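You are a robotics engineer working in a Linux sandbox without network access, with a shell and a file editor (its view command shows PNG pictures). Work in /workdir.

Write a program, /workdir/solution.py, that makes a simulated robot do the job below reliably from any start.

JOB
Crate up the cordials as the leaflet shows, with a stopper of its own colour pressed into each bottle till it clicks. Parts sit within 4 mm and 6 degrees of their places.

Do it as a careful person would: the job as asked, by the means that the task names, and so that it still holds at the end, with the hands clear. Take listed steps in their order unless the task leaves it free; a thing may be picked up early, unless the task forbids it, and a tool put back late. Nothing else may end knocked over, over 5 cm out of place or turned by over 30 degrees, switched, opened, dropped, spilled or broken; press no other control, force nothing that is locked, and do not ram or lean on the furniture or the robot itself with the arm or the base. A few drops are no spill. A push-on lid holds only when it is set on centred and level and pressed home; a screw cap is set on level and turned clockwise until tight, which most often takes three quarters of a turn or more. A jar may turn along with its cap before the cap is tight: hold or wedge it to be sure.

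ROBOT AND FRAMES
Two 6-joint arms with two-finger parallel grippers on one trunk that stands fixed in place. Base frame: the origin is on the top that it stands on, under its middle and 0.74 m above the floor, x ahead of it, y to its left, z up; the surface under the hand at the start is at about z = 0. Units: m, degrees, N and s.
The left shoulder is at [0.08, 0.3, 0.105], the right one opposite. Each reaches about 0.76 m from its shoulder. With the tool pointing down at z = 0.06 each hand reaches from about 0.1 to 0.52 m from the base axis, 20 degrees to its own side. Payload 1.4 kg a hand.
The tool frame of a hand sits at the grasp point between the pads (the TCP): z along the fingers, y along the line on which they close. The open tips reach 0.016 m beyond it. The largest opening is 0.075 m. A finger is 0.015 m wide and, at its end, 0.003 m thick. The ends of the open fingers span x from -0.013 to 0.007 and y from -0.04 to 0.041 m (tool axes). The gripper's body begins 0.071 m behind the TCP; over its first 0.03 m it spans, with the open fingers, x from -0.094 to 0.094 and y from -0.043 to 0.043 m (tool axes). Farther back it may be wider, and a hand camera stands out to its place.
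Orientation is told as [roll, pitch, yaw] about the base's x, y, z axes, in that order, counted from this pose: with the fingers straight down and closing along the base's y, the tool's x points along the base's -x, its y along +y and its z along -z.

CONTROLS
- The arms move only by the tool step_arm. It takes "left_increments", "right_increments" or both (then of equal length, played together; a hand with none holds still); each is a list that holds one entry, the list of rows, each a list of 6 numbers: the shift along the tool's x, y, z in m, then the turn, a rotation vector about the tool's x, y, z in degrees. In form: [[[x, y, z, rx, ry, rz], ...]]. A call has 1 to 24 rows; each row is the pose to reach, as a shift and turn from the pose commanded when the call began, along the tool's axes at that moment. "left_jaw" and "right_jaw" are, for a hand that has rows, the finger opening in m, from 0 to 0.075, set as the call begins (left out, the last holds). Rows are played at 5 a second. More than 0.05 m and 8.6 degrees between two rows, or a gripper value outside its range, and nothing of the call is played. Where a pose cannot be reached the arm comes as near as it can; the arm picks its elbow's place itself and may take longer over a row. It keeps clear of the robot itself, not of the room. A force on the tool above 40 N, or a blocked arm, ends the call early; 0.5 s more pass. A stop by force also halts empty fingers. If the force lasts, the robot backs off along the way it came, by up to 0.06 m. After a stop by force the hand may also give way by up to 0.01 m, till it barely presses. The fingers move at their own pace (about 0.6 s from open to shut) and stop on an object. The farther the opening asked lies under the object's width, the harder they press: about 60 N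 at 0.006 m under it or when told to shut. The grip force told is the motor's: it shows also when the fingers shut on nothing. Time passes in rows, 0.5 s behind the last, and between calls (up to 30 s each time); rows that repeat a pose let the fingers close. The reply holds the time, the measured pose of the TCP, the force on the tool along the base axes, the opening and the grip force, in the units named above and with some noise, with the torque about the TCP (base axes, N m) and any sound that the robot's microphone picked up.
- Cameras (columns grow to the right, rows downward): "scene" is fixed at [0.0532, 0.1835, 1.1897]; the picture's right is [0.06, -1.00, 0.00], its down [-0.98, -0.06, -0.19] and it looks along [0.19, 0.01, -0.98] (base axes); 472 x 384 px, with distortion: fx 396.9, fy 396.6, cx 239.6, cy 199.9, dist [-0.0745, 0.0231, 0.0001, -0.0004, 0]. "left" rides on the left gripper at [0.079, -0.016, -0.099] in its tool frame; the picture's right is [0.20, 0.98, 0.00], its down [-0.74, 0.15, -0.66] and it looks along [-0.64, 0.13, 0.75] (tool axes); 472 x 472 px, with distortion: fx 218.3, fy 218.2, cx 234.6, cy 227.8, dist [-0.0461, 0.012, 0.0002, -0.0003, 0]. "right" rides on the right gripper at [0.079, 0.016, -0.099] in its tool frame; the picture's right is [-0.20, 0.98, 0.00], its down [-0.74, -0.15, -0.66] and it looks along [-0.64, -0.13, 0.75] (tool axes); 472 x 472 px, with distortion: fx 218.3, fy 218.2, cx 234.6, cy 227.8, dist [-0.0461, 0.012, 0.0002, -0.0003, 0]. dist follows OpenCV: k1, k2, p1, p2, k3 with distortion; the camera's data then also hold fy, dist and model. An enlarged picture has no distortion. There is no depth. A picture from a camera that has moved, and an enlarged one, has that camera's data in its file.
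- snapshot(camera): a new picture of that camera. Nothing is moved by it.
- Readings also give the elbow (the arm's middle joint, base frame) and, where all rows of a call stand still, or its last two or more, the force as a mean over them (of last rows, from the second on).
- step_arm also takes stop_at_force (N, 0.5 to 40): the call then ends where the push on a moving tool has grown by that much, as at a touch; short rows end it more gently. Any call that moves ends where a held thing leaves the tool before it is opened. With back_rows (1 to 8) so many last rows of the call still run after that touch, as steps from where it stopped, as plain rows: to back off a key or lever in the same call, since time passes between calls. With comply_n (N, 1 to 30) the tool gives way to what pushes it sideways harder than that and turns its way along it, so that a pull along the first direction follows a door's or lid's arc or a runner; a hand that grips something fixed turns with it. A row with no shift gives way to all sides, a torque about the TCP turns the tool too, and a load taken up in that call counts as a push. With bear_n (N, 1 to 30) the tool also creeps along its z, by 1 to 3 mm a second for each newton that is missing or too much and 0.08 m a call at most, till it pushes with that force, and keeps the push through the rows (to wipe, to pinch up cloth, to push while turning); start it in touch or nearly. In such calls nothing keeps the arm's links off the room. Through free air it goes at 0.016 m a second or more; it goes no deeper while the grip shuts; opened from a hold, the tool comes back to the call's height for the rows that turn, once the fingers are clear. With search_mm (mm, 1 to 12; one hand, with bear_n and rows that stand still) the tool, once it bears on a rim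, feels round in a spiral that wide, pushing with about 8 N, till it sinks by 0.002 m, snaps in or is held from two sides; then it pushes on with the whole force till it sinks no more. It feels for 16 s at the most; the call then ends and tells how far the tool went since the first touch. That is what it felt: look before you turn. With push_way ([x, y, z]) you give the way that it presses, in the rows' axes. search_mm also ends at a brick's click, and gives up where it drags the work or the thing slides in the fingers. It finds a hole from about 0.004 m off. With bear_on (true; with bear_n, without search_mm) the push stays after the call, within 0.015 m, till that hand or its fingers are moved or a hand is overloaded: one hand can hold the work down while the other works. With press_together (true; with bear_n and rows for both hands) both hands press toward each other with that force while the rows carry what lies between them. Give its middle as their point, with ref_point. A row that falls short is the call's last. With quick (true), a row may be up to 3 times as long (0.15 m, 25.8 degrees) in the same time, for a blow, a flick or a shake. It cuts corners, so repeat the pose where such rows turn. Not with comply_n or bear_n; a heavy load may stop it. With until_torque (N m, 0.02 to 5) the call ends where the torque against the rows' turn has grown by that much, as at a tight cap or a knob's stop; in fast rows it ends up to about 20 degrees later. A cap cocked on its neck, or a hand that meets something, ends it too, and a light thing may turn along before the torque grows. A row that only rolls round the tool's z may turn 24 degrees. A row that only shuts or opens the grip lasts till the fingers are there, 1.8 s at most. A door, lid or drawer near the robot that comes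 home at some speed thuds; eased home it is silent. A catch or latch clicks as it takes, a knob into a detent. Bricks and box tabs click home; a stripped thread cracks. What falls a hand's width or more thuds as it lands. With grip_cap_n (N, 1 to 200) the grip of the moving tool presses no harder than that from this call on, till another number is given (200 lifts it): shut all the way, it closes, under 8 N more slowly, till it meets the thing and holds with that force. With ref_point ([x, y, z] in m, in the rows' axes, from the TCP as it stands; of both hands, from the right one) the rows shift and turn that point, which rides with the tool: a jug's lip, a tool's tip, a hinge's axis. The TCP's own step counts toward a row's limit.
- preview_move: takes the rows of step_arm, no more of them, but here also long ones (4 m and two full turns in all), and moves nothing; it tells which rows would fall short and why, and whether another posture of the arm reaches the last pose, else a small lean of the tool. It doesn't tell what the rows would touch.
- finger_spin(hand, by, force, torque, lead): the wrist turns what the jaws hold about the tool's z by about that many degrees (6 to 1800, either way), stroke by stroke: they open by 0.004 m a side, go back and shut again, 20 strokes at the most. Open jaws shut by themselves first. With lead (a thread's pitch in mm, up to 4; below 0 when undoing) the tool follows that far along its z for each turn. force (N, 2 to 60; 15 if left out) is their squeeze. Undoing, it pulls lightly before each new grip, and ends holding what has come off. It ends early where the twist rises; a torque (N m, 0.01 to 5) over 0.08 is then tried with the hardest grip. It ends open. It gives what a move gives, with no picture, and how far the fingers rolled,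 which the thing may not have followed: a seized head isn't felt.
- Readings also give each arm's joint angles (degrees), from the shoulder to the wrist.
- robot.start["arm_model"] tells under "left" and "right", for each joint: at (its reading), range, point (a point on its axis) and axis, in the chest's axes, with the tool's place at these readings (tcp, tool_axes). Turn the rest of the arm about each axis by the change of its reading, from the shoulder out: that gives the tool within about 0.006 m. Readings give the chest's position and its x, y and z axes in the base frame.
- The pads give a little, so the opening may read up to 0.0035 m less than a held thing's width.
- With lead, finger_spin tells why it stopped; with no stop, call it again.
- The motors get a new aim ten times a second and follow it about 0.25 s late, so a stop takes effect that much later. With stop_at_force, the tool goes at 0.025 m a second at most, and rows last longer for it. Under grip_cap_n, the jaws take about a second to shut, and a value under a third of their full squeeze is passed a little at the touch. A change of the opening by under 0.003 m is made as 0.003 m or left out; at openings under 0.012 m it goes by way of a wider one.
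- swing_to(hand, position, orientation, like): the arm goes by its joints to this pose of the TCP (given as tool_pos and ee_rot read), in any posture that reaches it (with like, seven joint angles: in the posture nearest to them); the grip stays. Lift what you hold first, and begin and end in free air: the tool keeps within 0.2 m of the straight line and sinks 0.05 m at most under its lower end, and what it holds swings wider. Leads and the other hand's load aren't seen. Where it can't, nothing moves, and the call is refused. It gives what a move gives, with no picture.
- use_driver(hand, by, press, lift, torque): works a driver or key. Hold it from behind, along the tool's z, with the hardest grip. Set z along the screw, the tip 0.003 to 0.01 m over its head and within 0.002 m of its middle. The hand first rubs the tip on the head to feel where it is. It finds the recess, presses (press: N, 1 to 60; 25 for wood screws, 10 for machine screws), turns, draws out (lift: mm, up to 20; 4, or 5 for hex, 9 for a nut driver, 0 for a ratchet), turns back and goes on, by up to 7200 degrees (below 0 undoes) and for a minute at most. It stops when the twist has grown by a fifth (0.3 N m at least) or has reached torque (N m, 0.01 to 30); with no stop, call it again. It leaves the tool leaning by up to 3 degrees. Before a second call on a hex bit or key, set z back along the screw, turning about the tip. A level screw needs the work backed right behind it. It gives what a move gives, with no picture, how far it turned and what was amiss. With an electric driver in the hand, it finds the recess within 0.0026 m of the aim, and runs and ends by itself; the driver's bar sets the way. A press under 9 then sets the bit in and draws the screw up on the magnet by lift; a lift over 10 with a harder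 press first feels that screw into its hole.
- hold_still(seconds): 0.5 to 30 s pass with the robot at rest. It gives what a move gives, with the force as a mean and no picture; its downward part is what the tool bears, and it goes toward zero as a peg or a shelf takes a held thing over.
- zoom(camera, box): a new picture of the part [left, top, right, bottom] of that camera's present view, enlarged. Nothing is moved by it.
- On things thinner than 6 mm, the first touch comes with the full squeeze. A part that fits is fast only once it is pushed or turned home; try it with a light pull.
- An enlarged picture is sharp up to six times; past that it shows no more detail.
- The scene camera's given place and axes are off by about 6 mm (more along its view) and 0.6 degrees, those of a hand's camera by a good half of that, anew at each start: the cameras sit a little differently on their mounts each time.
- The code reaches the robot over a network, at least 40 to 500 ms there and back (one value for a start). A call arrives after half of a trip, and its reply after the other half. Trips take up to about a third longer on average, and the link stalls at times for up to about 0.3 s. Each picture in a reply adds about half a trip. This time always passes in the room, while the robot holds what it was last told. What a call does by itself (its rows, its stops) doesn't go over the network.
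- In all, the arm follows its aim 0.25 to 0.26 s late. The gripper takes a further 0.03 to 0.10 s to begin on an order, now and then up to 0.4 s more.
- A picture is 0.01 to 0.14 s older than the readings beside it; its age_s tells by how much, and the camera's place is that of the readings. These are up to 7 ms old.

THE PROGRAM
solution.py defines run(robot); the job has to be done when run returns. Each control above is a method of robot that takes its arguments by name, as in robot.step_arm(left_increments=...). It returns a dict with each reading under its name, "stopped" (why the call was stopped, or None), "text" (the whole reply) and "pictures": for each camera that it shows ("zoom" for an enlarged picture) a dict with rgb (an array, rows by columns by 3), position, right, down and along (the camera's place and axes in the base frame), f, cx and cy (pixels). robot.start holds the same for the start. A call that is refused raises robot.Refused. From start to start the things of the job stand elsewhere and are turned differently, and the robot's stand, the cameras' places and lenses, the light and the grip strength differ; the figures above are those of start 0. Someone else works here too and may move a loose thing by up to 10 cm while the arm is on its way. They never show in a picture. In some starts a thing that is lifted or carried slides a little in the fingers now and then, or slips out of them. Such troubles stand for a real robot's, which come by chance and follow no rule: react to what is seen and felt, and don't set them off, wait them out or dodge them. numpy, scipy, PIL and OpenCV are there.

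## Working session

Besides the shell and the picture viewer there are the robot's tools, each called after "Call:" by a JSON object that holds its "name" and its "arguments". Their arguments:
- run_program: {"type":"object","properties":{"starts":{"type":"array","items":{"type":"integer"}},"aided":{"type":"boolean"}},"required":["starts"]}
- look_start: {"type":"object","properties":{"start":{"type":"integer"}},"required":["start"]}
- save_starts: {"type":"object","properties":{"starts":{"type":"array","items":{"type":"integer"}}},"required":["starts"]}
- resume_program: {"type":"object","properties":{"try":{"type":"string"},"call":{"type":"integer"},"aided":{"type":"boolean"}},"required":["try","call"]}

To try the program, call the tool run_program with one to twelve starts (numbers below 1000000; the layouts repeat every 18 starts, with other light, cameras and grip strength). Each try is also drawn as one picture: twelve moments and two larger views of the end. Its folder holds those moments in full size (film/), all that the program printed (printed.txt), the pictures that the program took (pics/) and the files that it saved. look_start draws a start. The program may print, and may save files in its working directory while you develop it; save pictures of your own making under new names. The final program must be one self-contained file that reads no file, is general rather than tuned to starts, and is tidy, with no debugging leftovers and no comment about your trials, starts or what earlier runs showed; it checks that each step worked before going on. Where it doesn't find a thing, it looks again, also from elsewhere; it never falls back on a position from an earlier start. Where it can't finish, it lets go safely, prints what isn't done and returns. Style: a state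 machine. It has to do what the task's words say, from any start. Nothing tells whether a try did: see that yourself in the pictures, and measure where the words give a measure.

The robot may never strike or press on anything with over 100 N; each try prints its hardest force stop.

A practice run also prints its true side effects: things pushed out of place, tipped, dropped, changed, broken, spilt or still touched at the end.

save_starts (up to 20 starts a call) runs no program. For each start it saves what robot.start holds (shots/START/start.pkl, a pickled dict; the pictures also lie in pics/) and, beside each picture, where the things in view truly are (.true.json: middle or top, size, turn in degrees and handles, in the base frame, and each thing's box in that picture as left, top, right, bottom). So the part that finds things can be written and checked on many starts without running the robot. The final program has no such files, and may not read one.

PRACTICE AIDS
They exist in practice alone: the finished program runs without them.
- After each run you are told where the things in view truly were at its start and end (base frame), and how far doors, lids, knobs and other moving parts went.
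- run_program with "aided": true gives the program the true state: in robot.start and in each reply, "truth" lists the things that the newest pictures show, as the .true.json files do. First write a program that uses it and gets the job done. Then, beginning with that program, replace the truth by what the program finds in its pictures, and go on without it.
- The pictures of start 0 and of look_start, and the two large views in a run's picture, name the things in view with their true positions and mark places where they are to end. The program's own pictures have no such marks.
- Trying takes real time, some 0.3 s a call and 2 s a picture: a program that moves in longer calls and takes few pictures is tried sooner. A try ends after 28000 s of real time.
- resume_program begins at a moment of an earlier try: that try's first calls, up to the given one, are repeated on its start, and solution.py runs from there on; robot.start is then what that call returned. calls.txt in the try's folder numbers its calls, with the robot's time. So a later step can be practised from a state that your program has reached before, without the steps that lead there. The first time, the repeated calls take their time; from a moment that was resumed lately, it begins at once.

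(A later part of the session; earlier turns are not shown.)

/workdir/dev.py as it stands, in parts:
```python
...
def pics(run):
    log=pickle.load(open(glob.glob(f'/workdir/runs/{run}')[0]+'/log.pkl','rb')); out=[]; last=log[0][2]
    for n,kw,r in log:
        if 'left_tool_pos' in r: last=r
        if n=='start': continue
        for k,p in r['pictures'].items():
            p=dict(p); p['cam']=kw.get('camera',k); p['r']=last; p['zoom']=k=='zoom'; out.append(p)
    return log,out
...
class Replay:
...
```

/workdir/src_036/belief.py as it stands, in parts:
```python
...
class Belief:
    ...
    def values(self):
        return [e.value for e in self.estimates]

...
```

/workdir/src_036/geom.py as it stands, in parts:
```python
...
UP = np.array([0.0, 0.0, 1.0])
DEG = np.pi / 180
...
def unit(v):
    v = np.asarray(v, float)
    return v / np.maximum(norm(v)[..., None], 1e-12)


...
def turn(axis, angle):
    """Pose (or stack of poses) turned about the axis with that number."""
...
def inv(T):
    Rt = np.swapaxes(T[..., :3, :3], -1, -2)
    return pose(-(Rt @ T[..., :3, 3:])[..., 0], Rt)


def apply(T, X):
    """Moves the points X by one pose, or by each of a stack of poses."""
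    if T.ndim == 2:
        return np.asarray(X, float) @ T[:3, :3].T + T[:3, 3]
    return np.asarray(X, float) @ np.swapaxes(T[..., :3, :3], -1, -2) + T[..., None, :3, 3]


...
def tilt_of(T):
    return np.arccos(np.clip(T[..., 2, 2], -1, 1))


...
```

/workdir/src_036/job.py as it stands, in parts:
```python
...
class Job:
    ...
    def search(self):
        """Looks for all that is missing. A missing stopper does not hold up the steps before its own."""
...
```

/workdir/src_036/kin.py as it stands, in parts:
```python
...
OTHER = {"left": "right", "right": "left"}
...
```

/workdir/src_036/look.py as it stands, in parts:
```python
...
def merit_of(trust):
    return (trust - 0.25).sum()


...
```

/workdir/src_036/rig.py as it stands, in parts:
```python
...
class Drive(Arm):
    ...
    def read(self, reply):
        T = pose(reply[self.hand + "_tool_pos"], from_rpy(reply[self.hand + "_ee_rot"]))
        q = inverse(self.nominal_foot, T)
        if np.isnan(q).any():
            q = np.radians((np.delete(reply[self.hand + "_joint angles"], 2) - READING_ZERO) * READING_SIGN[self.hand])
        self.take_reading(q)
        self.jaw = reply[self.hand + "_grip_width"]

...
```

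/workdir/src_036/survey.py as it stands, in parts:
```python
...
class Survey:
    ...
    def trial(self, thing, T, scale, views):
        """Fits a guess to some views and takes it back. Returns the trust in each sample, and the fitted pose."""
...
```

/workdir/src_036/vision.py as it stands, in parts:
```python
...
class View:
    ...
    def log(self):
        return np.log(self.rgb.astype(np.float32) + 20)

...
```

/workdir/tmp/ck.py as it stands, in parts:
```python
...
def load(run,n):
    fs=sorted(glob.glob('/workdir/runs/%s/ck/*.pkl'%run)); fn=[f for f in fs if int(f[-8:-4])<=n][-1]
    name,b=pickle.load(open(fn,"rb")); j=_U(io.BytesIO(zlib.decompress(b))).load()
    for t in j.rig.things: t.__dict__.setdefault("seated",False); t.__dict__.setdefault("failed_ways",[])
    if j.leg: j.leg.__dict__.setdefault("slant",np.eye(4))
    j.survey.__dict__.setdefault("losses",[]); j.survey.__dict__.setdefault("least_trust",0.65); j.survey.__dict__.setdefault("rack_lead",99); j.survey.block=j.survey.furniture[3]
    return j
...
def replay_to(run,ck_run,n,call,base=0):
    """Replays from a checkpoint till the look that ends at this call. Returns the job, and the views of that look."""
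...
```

View /workdir/tmp/a.png

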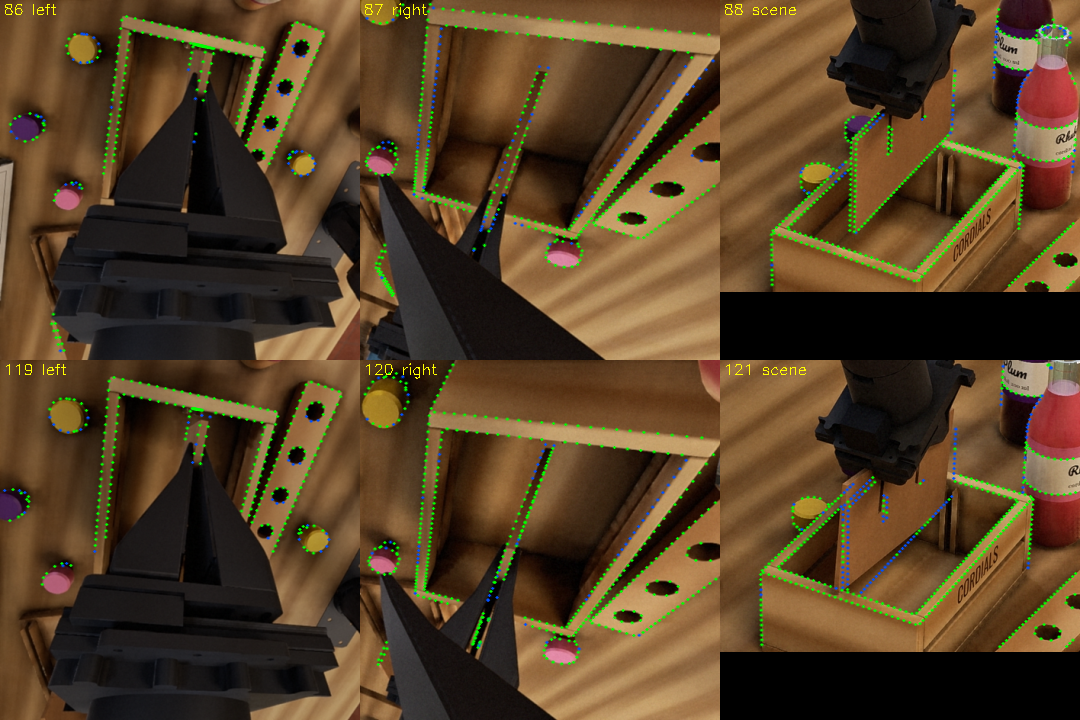

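```bash
cd /workdir && cat tmp/fits.py | head -30; cat src/vision.py
```

```text
# usage: fits.py run n1 n2 ... [s=scale] [c=cols]: overlays of the fits made at these call numbers (all pictures since the previous fit)
import sys; sys.path.insert(0,'/workdir')
from dev import *
a=sys.argv[1:]; opt={x[0]:float(x[2:]) for x in a if '=' in x}; a=[x for x in a if '=' not in x]
R=Replay(a[0]); marks=pickle.load(open(R.dir+'/marks.pkl','rb')); ims=[]
off=opt.get('o',0)
for n in map(int,a[1:]):
    k=int(n-off); cam=R.log[k][1].get('camera'); im=cv2.imread(R.files[k])[...,::-1].copy(); sc=opt.get('s',1.0)*400/im.shape[1]
    im=cv2.resize(im,None,fx=sc,fy=sc,interpolation=cv2.INTER_AREA)
    ms=[m for m in marks if m[0]>=n and m[1]==cam]; ms=[m for m in ms if m[0]==ms[0][0]] if ms else []
    for uv,tr in (ms[-1][2].values() if ms else []):
        for u,t in zip((uv+.5)*sc-.5,tr): cv2.circle(im,tuple(np.round(u*16).astype(int)),14,(0,255,0) if t>.4 else (0,80,255),-1,cv2.LINE_AA,4)
    cv2.putText(im,'%d %s'%(n,cam),(3,14),0,.5,(255,255,0)); ims.append(im)
mont(ims,'tmp/a.png',int(opt.get('c',3)))
from belief import *

# ---------------------------------------------------------------- fitting the belief to a picture


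class View:
    """A picture, with the function that gives its camera's pose."""

    def __init__(self, picture, camera):
        self.rgb, self.camera = picture["rgb"], camera
        self.focal = np.array([picture["f"], picture.get("fy", picture["f"])])
        self.centre = np.array([picture["cx"], picture["cy"]])
        self.bulge = picture["dist"][:2] if picture.get("dist") is not None else (0, 0)
        self.size = np.array(self.rgb.shape[1::-1])

    @cached_property
    def log(self):
        return np.log(self.rgb.astype(np.float32) + 20)

    @cached_property
    def black(self):
        """Where the picture shows the robot's own black parts, or is too dark to show anything."""
        red, green, blue = np.moveaxis(cv2.blur(self.rgb, (3, 3)), -1, 0)
        grey, dark = (green < 75) & (green > 0.75 * red) & (blue > 0.9 * red), (red < 12) & (blue < 12)
        return cv2.erode(np.uint8(grey | dark), np.ones((5, 5)))

    def clear(self, Y, border=0):
        """Which points in the camera's frame are in the picture, and not in its black parts."""
        uv = self.project(Y)
        u, v = np.clip(uv + 0.5, 0, self.size - 1).astype(int).T
        return (Y[:, 2] > 0.025) & self.shows(uv, border) & (self.rgb is None or self.black[v, u] == 0)

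    def project(self, Y):
        """Pixels of points in the camera's frame."""
        xy = Y[..., :2] / np.maximum(Y[..., 2:], 1e-3)
        r2 = np.minimum((xy ** 2).sum(-1, keepdims=True), 3)
        return xy * (1 + self.bulge[0] * r2 + self.bulge[1] * r2 * r2) * self.focal + self.centre

    def pixels(self, X):
        return self.project(apply(inv(self.camera()[0]), X))

    def rays(self, uv):
        """Directions in the base frame through these pixels."""
        xy = bent = (uv - self.centre) / self.focal
        for _ in range(4):
            r2 = (xy ** 2).sum(-1, keepdims=True)
            xy = bent / (1 + self.bulge[0] * r2 + self.bulge[1] * r2 * r2)
        return np.c_[xy, np.ones(len(xy))] @ self.camera()[0][:3, :3].T

    def shows(self, uv, border=0):
        return ((uv >= border) & (uv <= self.size - 1 - border)).all(-1)


def behind_balls(eye, X, balls):
    """Which points are hidden from the eye by any of the balls (x, y, z, radius)."""
    centres, radii = balls[:, :3] - eye, balls[:, 3]
    apart = norm(centres) > radii + 0.005
    centres, radii = centres[apart], radii[apart]
    depth = norm(X - eye)
    along = np.clip(unit(X - eye) @ centres.T, 0, depth[:, None])
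    gaps = (centres ** 2).sum(1) - 2 * along * (unit(X - eye) @ centres.T) + along ** 2
    return (gaps < radii ** 2).any(1)


def hidden(eye, X, things, balls, owner=None):
    covered = behind_balls(eye, X, balls)
    rays = unit(X - eye)
    for thing in things:
        to_middle = thing.middle - eye
        near = ~covered & (to_middle @ to_middle - (rays @ to_middle) ** 2 < (thing.shape.radius + 0.005) ** 2)
        if near.any():
            back = inv(thing.pose)
            margin = -0.0007 if thing is owner else 0.001
            covered[near] = thing.shape.hides(apply(back, eye), apply(back, X[near]), margin)
    return covered


class Outline:
    """The samples of one thing's edges that a view should show."""
    SPACING = 8

    def __init__(self, view, thing, things, balls):
        self.view, self.thing = view, thing
        C, T = view.camera()[0], thing.pose
        self.scale = view.focal[0] / max(norm(thing.middle - C[:3, 3]), 0.05)
        edges = thing.shape.edges(apply(inv(T), C[:3, 3]), self.SPACING / self.scale)
        self.samples = np.concatenate(edges + [np.zeros((0, 12))])
        self.edge = np.repeat(np.arange(len(edges)), [len(e) for e in edges])
        X = apply(T, self.samples[:, :3])
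        seen = view.clear(apply(inv(C), X), 5)
        if seen.any():
            seen[seen] = ~hidden(C[:3, 3], X[seen], things, balls, thing)
        self.samples, self.edge = self.samples[seen], self.edge[seen]

    def linearise(self, C, camera_jacobian):
        """Finds pixels and normals, and how they shift with the thing's own small motion against the camera."""
        T, jacobian = self.thing.frame()
        self.from_errors = adjoint(inv(T)) @ (jacobian - camera_jacobian)
        M, X = inv(C) @ T, self.samples[:, :3]
        Y = apply(M, X)
        self.uv = self.view.project(Y)
        G = (self.view.project(Y[:, None] + 1e-5 * M[:3, :3].T) - self.uv[:, None]) / 1e-5
        tangent = unit(np.einsum("nji,nj->ni", G, self.samples[:, 3:6]))
        self.normal = np.c_[-tangent[:, 1], tangent[:, 0]]
        g = np.einsum("nji,ni->nj", G, self.normal)
        flip = np.where((g * self.samples[:, 6:9]).sum(1) < 0, -1, 1)[:, None]
        self.normal, g = self.normal * flip, g * flip
        self.slopes, self.ray = np.c_[g, np.cross(X, g)], np.r_[X.mean(0) - inv(M)[:3, 3], 0, 0, 0]

    def strengths(self, reach):
        """How well the picture shows each sample's edge at every half pixel along its normal."""
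        offsets, beside = np.arange(-reach - 5, reach + 5.1, 0.5), np.array([-2.5, -0.8, 0.8, 2.5])
        tangent = self.normal[:, ::-1] * [1, -1]
        uv = self.uv[:, None, None] + offsets[:, None, None] * self.normal[:, None, None]
        uv = (uv + beside[:, None] * tangent[:, None, None]).astype(np.float32).reshape(len(self.uv), -1, 2)
        colour = cv2.remap(self.view.log, uv, None, cv2.INTER_LINEAR, borderMode=cv2.BORDER_REPLICATE)
        colour = colour.reshape(len(uv), len(offsets), len(beside), 3).mean(2)
        fine = 2 * ndimage.gaussian_filter1d(colour, 1.6, axis=1, order=1)
        sharp = fine - 2 * ndimage.gaussian_filter1d(colour.mean(2, keepdims=True), 6, axis=1, order=1)
        change = self.samples[:, None, 9:]
        signed = np.minimum((fine * change).sum(-1), (sharp * change).sum(-1))
        unsigned = 0.7 * norm(sharp) * ((fine * sharp).sum(-1) > 0)
        return np.where(change.any(-1), np.maximum(signed, 0), unsigned)[:, 10:-10]

    def match(self, window):
        """Finds the edge near each sample: its offset in pixels and how far it can be trusted."""
        strength, window = self.strengths(5), window * (1 + 0.00025 * min(self.scale, 5000))
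        offsets = np.arange(-4.5, 4.6, 0.5)
        before, at, after = strength[:, :-2], strength[:, 1:-1], strength[:, 2:]
        merit = np.sqrt(at) * np.exp(-0.5 * (offsets / window) ** 2) * ((at > before) & (at >= after))
        pick = np.arange(len(at)), merit.argmax(1)
        a, b, c = before[pick], at[pick] * (merit[pick] > 0), after[pick]
        self.offset = offsets[pick[1]] + np.clip(0.25 * (a - c) / np.minimum(a - 2 * b + c, -1e-9), -0.25, 0.25)
        self.trust = b * b / (b * b + 0.02 ** 2) / (1 + (self.offset / window) ** 2) ** 2

    def information(self):
        """Normal equations of the matches.

        The samples of one edge share a bias, so they count for less; so does what the size tells of the distance.
        """
        shared = 0.25 ** 2 + (0.00012 * self.scale) ** 2
        weight = self.trust / (0.35 ** 2 + shared * np.bincount(self.edge, self.trust)[self.edge])
        H, g = self.slopes.T @ (self.slopes * weight[:, None]), self.slopes.T @ (weight * self.offset)
        doubt = self.ray * self.thing.shape.size_doubt
        discount = np.eye(6) - np.outer(H @ doubt, doubt) / (1 + doubt @ H @ doubt)
        return discount @ H, discount @ g

    @property
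    def support(self):
        return self.trust.mean() if len(self.edge) else 0.0


def stacked(outlines, view):
    C, jacobian = view.camera()
    for outline in outlines:
        outline.linearise(C, jacobian)
    return np.concatenate([outline.from_errors for outline in outlines])


def coarse_change(belief, view, outlines, rng):
    """Searches the likely errors for those that bring the most samples on to edges."""
    A = stacked(outlines, view)
    variances, axes = np.linalg.eigh(A @ belief.covariance @ A.T)
    sigmas = np.sqrt(np.maximum(variances, 1e-14))
    shifts = np.concatenate([o.slopes @ (axes * sigmas)[6 * k:6 * k + 6] for k, o in enumerate(outlines)])
    effects, ways = np.linalg.eigh(shifts.T @ shifts / len(shifts))
    ways = ways[:, effects > 0.4 ** 2][:, -9:]
    if not ways.size:
        return np.zeros(Belief.SIZE)
    shifts = shifts @ ways
    extent, count = np.sqrt((shifts ** 2).sum(1).mean()), ways.shape[1]
    reach = int(np.clip(3.5 * extent, 6, 70))
    strength = np.concatenate([o.strengths(reach) for o in outlines])
    strength = strength / (strength + 0.05)
    rows = np.arange(len(shifts)) * strength.shape[1]
    tries = np.r_[np.zeros((1, count)), rng.normal(size=(min(2500, int(300 * extent) + 200), count)) * 1.2]
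    for blur in [b for b in (8, 5.6, 4, 2.8, 2, 1.4, 1, 0.7) if b < max(extent * 0.6, 1.1)]:
        soft = ndimage.gaussian_filter1d(strength, 2 * blur, axis=1, mode="constant").ravel()
        places = np.clip(((tries @ shifts.T + reach) * 2 + 0.5).astype(int), 0, strength.shape[1] - 1)
        best = tries[np.argsort(0.001 * (tries ** 2).sum(1) - soft[places + rows].mean(1))[:40]]
        scatter = np.linalg.cholesky(np.linalg.inv(2 * np.eye(count) + 4 * shifts.T @ shifts / len(rows) / blur ** 2))
        tries = np.r_[best, best[(40 * rng.random(500) ** 2).astype(int)] + rng.normal(size=(500, count)) @ scatter.T]
    return belief.covariance @ A.T @ (axes / sigmas) @ ways @ best[0]


def fit_view(belief, view, wanted, things, balls, rng, search=True):
    """Corrects the belief so that the wanted things match the view. Returns their outlines, with their support."""
    def outlines_now():
        covering = balls()
        return [o for o in (Outline(view, t, things, covering) for t in wanted) if len(o.edge) >= 6]

    before, change = belief.values(), np.zeros(Belief.SIZE)
    outlines = outlines_now()
    if outlines and search:
        change = coarse_change(belief, view, outlines, rng)
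        belief.shift(before, change)
        outlines = outlines_now()
    used, gain = outlines, None
    for window in (2, 1.5, 1.2, 1) if outlines else ():
        stacked(outlines, view)
        for outline in outlines:
            outline.match(window)
        used = [o for o in outlines if o.support > (0.25 if window < 1.3 else 0.1)]
        if not used:
            break
        A = np.concatenate([o.from_errors for o in used])
        H, g = np.zeros((len(A), len(A))), np.zeros(len(A))
        for k, outline in enumerate(used):
            H[6 * k:6 * k + 6, 6 * k:6 * k + 6], g[6 * k:6 * k + 6] = outline.information()
        PA = belief.covariance @ A.T
        gain = np.linalg.solve((np.eye(len(A)) + H @ A @ PA).T, PA.T).T
        change = gain @ (g + H @ A @ change)
        belief.shift(before, change)
    if used:
        covariance = belief.covariance - gain @ H @ PA.T
        belief.covariance = (covariance + covariance.T) / 2
    else:
        belief.shift(before, np.zeros(Belief.SIZE))
    return outlines
```

```bash
cd /workdir && ./py tmp/fits.py 037_start207 88 94 s=1.5 c=2
```

```text
(no output)
```

View /workdir/tmp/a.png

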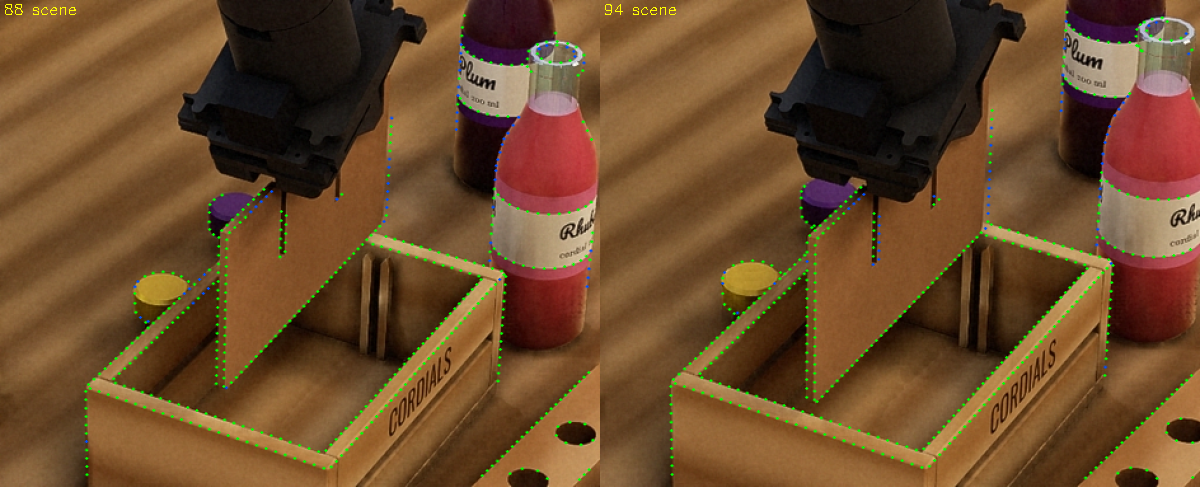

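```bash
cd /workdir && cat > tmp/t93.py <<'EOF'
import sys,re; sys.path.insert(0,'/workdir/tmp')
from ck import *
np.set_printoptions(precision=1,suppress=True,linewidth=190)
out=[]
for d in sorted(glob.glob('runs/0*_start*')):
    if int(d[5:8]) not in eval(sys.argv[1]): continue
    try: log=pickle.load(open(d+'/rec.pkl','rb')); L=open(d+'/log.txt').read().splitlines()
    except Exception: continue
    leg=None; last=None; state=None
    for l in L:
        w=l.split(); n=int(w[0]) if w and w[0].isdigit() else None
        if n is None: continue
        if w[2]=='APPROACH': leg=(w[3],re.search(r'\] (left|right) lean',l).group(1),re.search(r'lean (\S+)',l).group(1)) if w[4]=='divider' else None
        if w[2].isupper() and w[2] in 'APPROACH ALIGN LOWER RELEASE RECOVER CHOOSE'.split():
            if leg and w[2]=='LOWER' and state=='ALIGN' and last: cur=dict(run=d[5:],leg=leg,n=n,line=last)
            if leg and state=='LOWER' and last and cur: cur['calls']=n-cur['n']; cur['end']=w[2]; out.append(cur); cur['log']=None; 
            if leg and state=='LOWER' and last and cur:
                k=int(cur['line'].split()[0]); pics={log[i][1]['camera']:log[i][2] for i in range(k-2,k+1) if log[i][0] in('zoom','snapshot')}
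                r=log[k][2]; tr=r['truth']['things'] if isinstance(r['truth'],dict) else r['truth']
                dv=max((x for x in tr if x['name']==leg[0]+' divider'),key=lambda x:x['centre'][2],default=None)
                errs=[np.array(e.split(),float) for e in re.findall(r'err\[([^\]]*)\]',cur['line'])]
                if dv is None or len(errs)<2: out.pop(); cur=None; state=w[2]; continue
                R=turn(2,dv['yaw']*DEG)[:3,:3]; cur['err']=(errs[0]-errs[1])@R
                cur['face']={c:abs(unit(np.array(dv['centre'])-next(iter(p['pictures'].values()))['position'])@R[:,1]) for c,p in pics.items()}
                cur=None
            state=w[2]
        if w[2]=='fit' and 'divider' in l and '| crate' in l and state=='ALIGN': last=l
for o in out: o['obs']=o['face'].get(OTHER[o['leg'][1]],-1); o['sc']=o['face'].get('scene',-1)
for kind in ('long','short'):
    for lo,hi in ((-2,0),(0,.15),(.15,.3),(.3,.5),(.5,1)):
        S=[o for o in out if o['leg'][0]==kind and lo<=o['obs']<hi]
        if S: print(kind,lo,hi,len(S),'rms',np.sqrt(np.mean([o['err']**2 for o in S],0)),'max',np.abs([o['err'] for o in S]).max(0),'calls',np.percentile([o['calls'] for o in S],[50,75,90,100]),'fails',sum(o['end']!='RELEASE' for o in S))
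for o in sorted(out,key=lambda o:-abs(o['err'][0]))[:14]: print(o['run'],o['n'],o['leg'],o['err'],'obs %.2f scene %.2f'%(o['obs'],o['sc']),o['calls'],o['end'])
EOF
./py tmp/t93.py "(25,29,32,37)"
```

```text
long 0 0.15 9 rms [23.7  1.3 17. ] max [48.4  2.1 35.2] calls [  9.   70.   92.4 122. ] fails 4
long 0.15 0.3 2 rms [0.2 0.5 0.5] max [0.3 0.6 0.7] calls [8.5 8.8 8.9 9. ] fails 0
long 0.3 0.5 10 rms [0.5 0.5 0.6] max [0.8 0.9 1.2] calls [8.5 9.  9.  9. ] fails 0
long 0.5 1 32 rms [84.3 65.3 24.5] max [238.4 184.6  69.4] calls [ 9.   9.  47.8 79. ] fails 6
short 0 0.15 4 rms [0.5 0.8 0.4] max [0.8 1.2 0.7] calls [13.5 14.  14.  14. ] fails 0
short 0.15 0.3 5 rms [0.4 0.2 0.4] max [0.7 0.3 0.8] calls [14. 14. 14. 14.] fails 0
short 0.3 0.5 7 rms [0.5 0.5 0.9] max [0.7 0.7 1. ] calls [13. 14. 14. 14.] fails 0
short 0.5 1 68 rms [0.6 0.6 0.6] max [1.6 1.4 1.3] calls [14. 14. 14. 26.] fails 0
029_start102 180 ('long', 'right', '36') [238.4 184.6  69.4] obs 0.85 scene 0.04 58 RECOVER
029_start102 261 ('long', 'right', '36') [238.4 184.6  69.4] obs 0.85 scene 0.04 51 RECOVER
029_start102 327 ('long', 'right', '36') [238.4 184.6  69.4] obs 0.85 scene 0.04 46 RECOVER
029_start102 392 ('long', 'right', '36') [238.4 184.6  69.4] obs 0.85 scene 0.04 48 RECOVER
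037_start207 346 ('long', 'left', '-25') [-48.4  -2.1 -35.2] obs 0.04 scene 0.44 70 RECOVER
037_start207 444 ('long', 'left', '-25') [-48.4  -2.1 -35.2] obs 0.04 scene 0.44 15 RECOVER
037_start207 201 ('long', 'left', '-25') [-18.5  -1.4 -11.3] obs 0.00 scene 0.39 122 RECOVER
037_start207 95 ('long', 'left', '-25') [-4.6 -2.  -0.8] obs 0.01 scene 0.37 85 RECOVER
029_start100 417 ('short', 'left', '36') [-1.6  0.8  0.2] obs 0.76 scene -1.00 13 RELEASE
029_start100 369 ('short', 'left', '44') [ 1.4 -0.1  0.6] obs 0.70 scene 0.09 14 RELEASE
029_start104 208 ('short', 'left', '28') [ 1.4  0.  -0.4] obs 0.95 scene 0.10 14 RELEASE
029_start96 170 ('short', 'left', '20') [-1.1 -0.4  0.5] obs 0.95 scene 0.11 14 RELEASE
037_start213 143 ('short', 'right', '28') [ 1.  -0.5  0.6] obs 0.54 scene 0.15 13 RELEASE
029_start106 224 ('short', 'right', '36') [-1.  -0.2  0.1] obs 0.59 scene 0.22 13 RELEASE
```

```bash
cd /workdir; diff -rq src src_036; cat > tmp/t94.py <<'EOF'
import sys; sys.path.insert(0,'/workdir/tmp')
from ck import *
np.set_printoptions(precision=1,suppress=True,linewidth=190)
run='037_start207'; call=int(sys.argv[1])
j,views=replay_to(run,run,60,call)
R=Replay(run); r=R.log[call][2]; tr=r['truth']['things'] if isinstance(r['truth'],dict) else r['truth']
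t=j.leg.thing; x=[x for x in tr if x['name']=='long divider'][0]; c=[x for x in tr if 'crate' in x['name']][0]
off=j.crate.middle-c['centre']
def show(name,trust,T): print('%-22s merit %5.1f mean %.2f n %d'%(name,merit_of(trust),trust.mean(),len(trust)),'err',(apply(T,UP*.043)-x['centre']-off)*1e3,'tilt %.1f/%d'%(tilt_of(T)/DEG,x['tilt']))
for s in (0.15,1,1.5,2,3):
    show('same %.1f'%s,*j.survey.trial(t,t.pose,s,views)); show('  reversed',*j.survey.trial(t,t.pose,s,views[::-1]))
P=t.bearer.pose
for a in (-12,-8,-4,4,8,12):
    show('pivot %d'%a,*j.survey.trial(t,P@turn(1,a*DEG)@inv(P)@t.pose,0.6,views))
EOF
for c in 88 113 121; do echo call $c; ./py tmp/t94.py $c; done
```

```text
call 88
same 0.1               merit  89.7 mean 0.60 n 253 err [ 1.6 -2.6  0.7] tilt 0.4/0
  reversed             merit 116.1 mean 0.69 n 263 err [ 1.3 -2.9 -0.2] tilt 1.2/0
same 1.0               merit  98.0 mean 0.70 n 216 err [ 2.1 -5.2 -1.1] tilt 1.5/0
  reversed             merit 122.9 mean 0.74 n 249 err [-0.3  0.7  1.6] tilt 0.3/0
same 1.5               merit 129.9 mean 0.74 n 265 err [ 2.1 -3.8 -1.2] tilt 0.8/0
  reversed             merit 121.8 mean 0.74 n 249 err [-0.3  0.8  1.6] tilt 0.3/0
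same 2.0               merit 122.1 mean 0.76 n 238 err [ 2.  -4.5 -1.1] tilt 1.1/0
  reversed             merit 121.4 mean 0.74 n 250 err [-0.3  0.8  1.6] tilt 0.3/0
same 3.0               merit 109.5 mean 0.71 n 236 err [ 2.1 -5.1 -1.2] tilt 1.3/0
  reversed             merit 121.0 mean 0.73 n 250 err [-0.3  0.7  1.5] tilt 0.3/0
pivot -12              merit  57.4 mean 0.50 n 231 err [ 1.6 -2.5  9.3] tilt 6.8/0
pivot -8               merit  69.8 mean 0.58 n 214 err [ 1.5 -2.8  5.1] tilt 3.1/0
pivot -4               merit 104.1 mean 0.69 n 236 err [ 2.1 -5.3 -1.2] tilt 1.4/0
pivot 4                merit  97.3 mean 0.70 n 215 err [ 2.1 -5.3 -1.1] tilt 1.7/0
pivot 8                merit  66.3 mean 0.54 n 229 err [1.7 0.1 1.5] tilt 1.1/0
pivot 12               merit  52.3 mean 0.47 n 240 err [ 3.7 -9.8 -6.7] tilt 10.5/0
call 113
same 0.1               merit  57.1 mean 0.51 n 218 err [ 2.6 -7.5 -5.9] tilt 0.3/7
  reversed             merit  59.4 mean 0.52 n 218 err [ 3.  -5.  -3.4] tilt 2.5/7
same 1.0               merit  68.9 mean 0.53 n 243 err [ 2.3 -7.7 -5.3] tilt 0.2/7
  reversed             merit 129.0 mean 0.78 n 244 err [ 0.8 -0.8  0.5] tilt 7.0/7
same 1.5               merit  68.1 mean 0.53 n 240 err [ 2.3 -7.6 -5.9] tilt 0.3/7
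  reversed             merit 127.3 mean 0.78 n 240 err [ 0.8 -0.8  0.5] tilt 7.0/7
same 2.0               merit  70.2 mean 0.54 n 238 err [ 2.2 -7.7 -7.1] tilt 0.4/7
  reversed             merit 127.2 mean 0.79 n 237 err [ 0.8 -0.7  0.5] tilt 7.1/7
same 3.0               merit  24.1 mean 0.34 n 266 err [ -0.7 -17.9 -19.8] tilt 5.8/7
  reversed             merit 126.4 mean 0.78 n 238 err [ 0.8 -0.8  0.5] tilt 7.0/7
pivot -12              merit 117.7 mean 0.80 n 214 err [ 0.9 -0.8  0.5] tilt 7.0/7
pivot -8               merit 117.7 mean 0.80 n 215 err [ 0.9 -0.8  0.5] tilt 7.0/7
pivot -4               merit  73.2 mean 0.56 n 235 err [ 2.4 -7.7 -5. ] tilt 0.5/7
pivot 4                merit  73.0 mean 0.55 n 244 err [ 2.4 -7.8 -5.1] tilt 0.4/7
pivot 8                merit  30.8 mean 0.39 n 221 err [  3.  -18.2  -9.3] tilt 1.7/7
pivot 12               merit  38.5 mean 0.42 n 233 err [  2.9 -12.  -22.5] tilt 11.7/7
call 121
same 0.1               merit  61.1 mean 0.52 n 230 err [ 2.2 -9.6 -7.6] tilt 0.4/8
  reversed             merit  57.4 mean 0.51 n 224 err [ 1.4 -2.6 -5. ] tilt 3.0/8
same 1.0               merit  72.2 mean 0.54 n 246 err [ 2.  -9.8 -6.9] tilt 0.6/8
  reversed             merit 133.5 mean 0.80 n 243 err [ 0.5 -0.5  0.4] tilt 7.7/8
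same 1.5               merit  71.7 mean 0.54 n 248 err [ 2.  -9.8 -6.9] tilt 0.6/8
  reversed             merit 133.0 mean 0.80 n 243 err [ 0.5 -0.5  0.4] tilt 7.7/8
same 2.0               merit  72.6 mean 0.54 n 250 err [ 2.  -9.8 -7. ] tilt 0.6/8
  reversed             merit 133.2 mean 0.80 n 242 err [ 0.5 -0.5  0.4] tilt 7.7/8
same 3.0               merit  64.5 mean 0.53 n 233 err [ 1.9 -9.8 -6.9] tilt 0.6/8
  reversed             merit 118.3 mean 0.77 n 227 err [ 0.4 -0.5  1.3] tilt 8.4/8
pivot -12              merit 122.9 mean 0.80 n 224 err [ 0.5 -0.6  0.4] tilt 7.6/8
pivot -8               merit 102.4 mean 0.72 n 218 err [ 1.6 -0.4 -1.1] tilt 7.1/8
pivot -4               merit  44.6 mean 0.44 n 233 err [  2.  -10.6  -7.3] tilt 1.6/8
pivot 4                merit  64.8 mean 0.52 n 237 err [ 2.  -9.7 -6.8] tilt 0.4/8
pivot 8                merit  67.6 mean 0.55 n 228 err [ 1.6 -7.5 -2.1] tilt 4.6/8
pivot 12               merit  46.7 mean 0.46 n 222 err [  1.7  -7.8 -15.7] tilt 7.5/8
```

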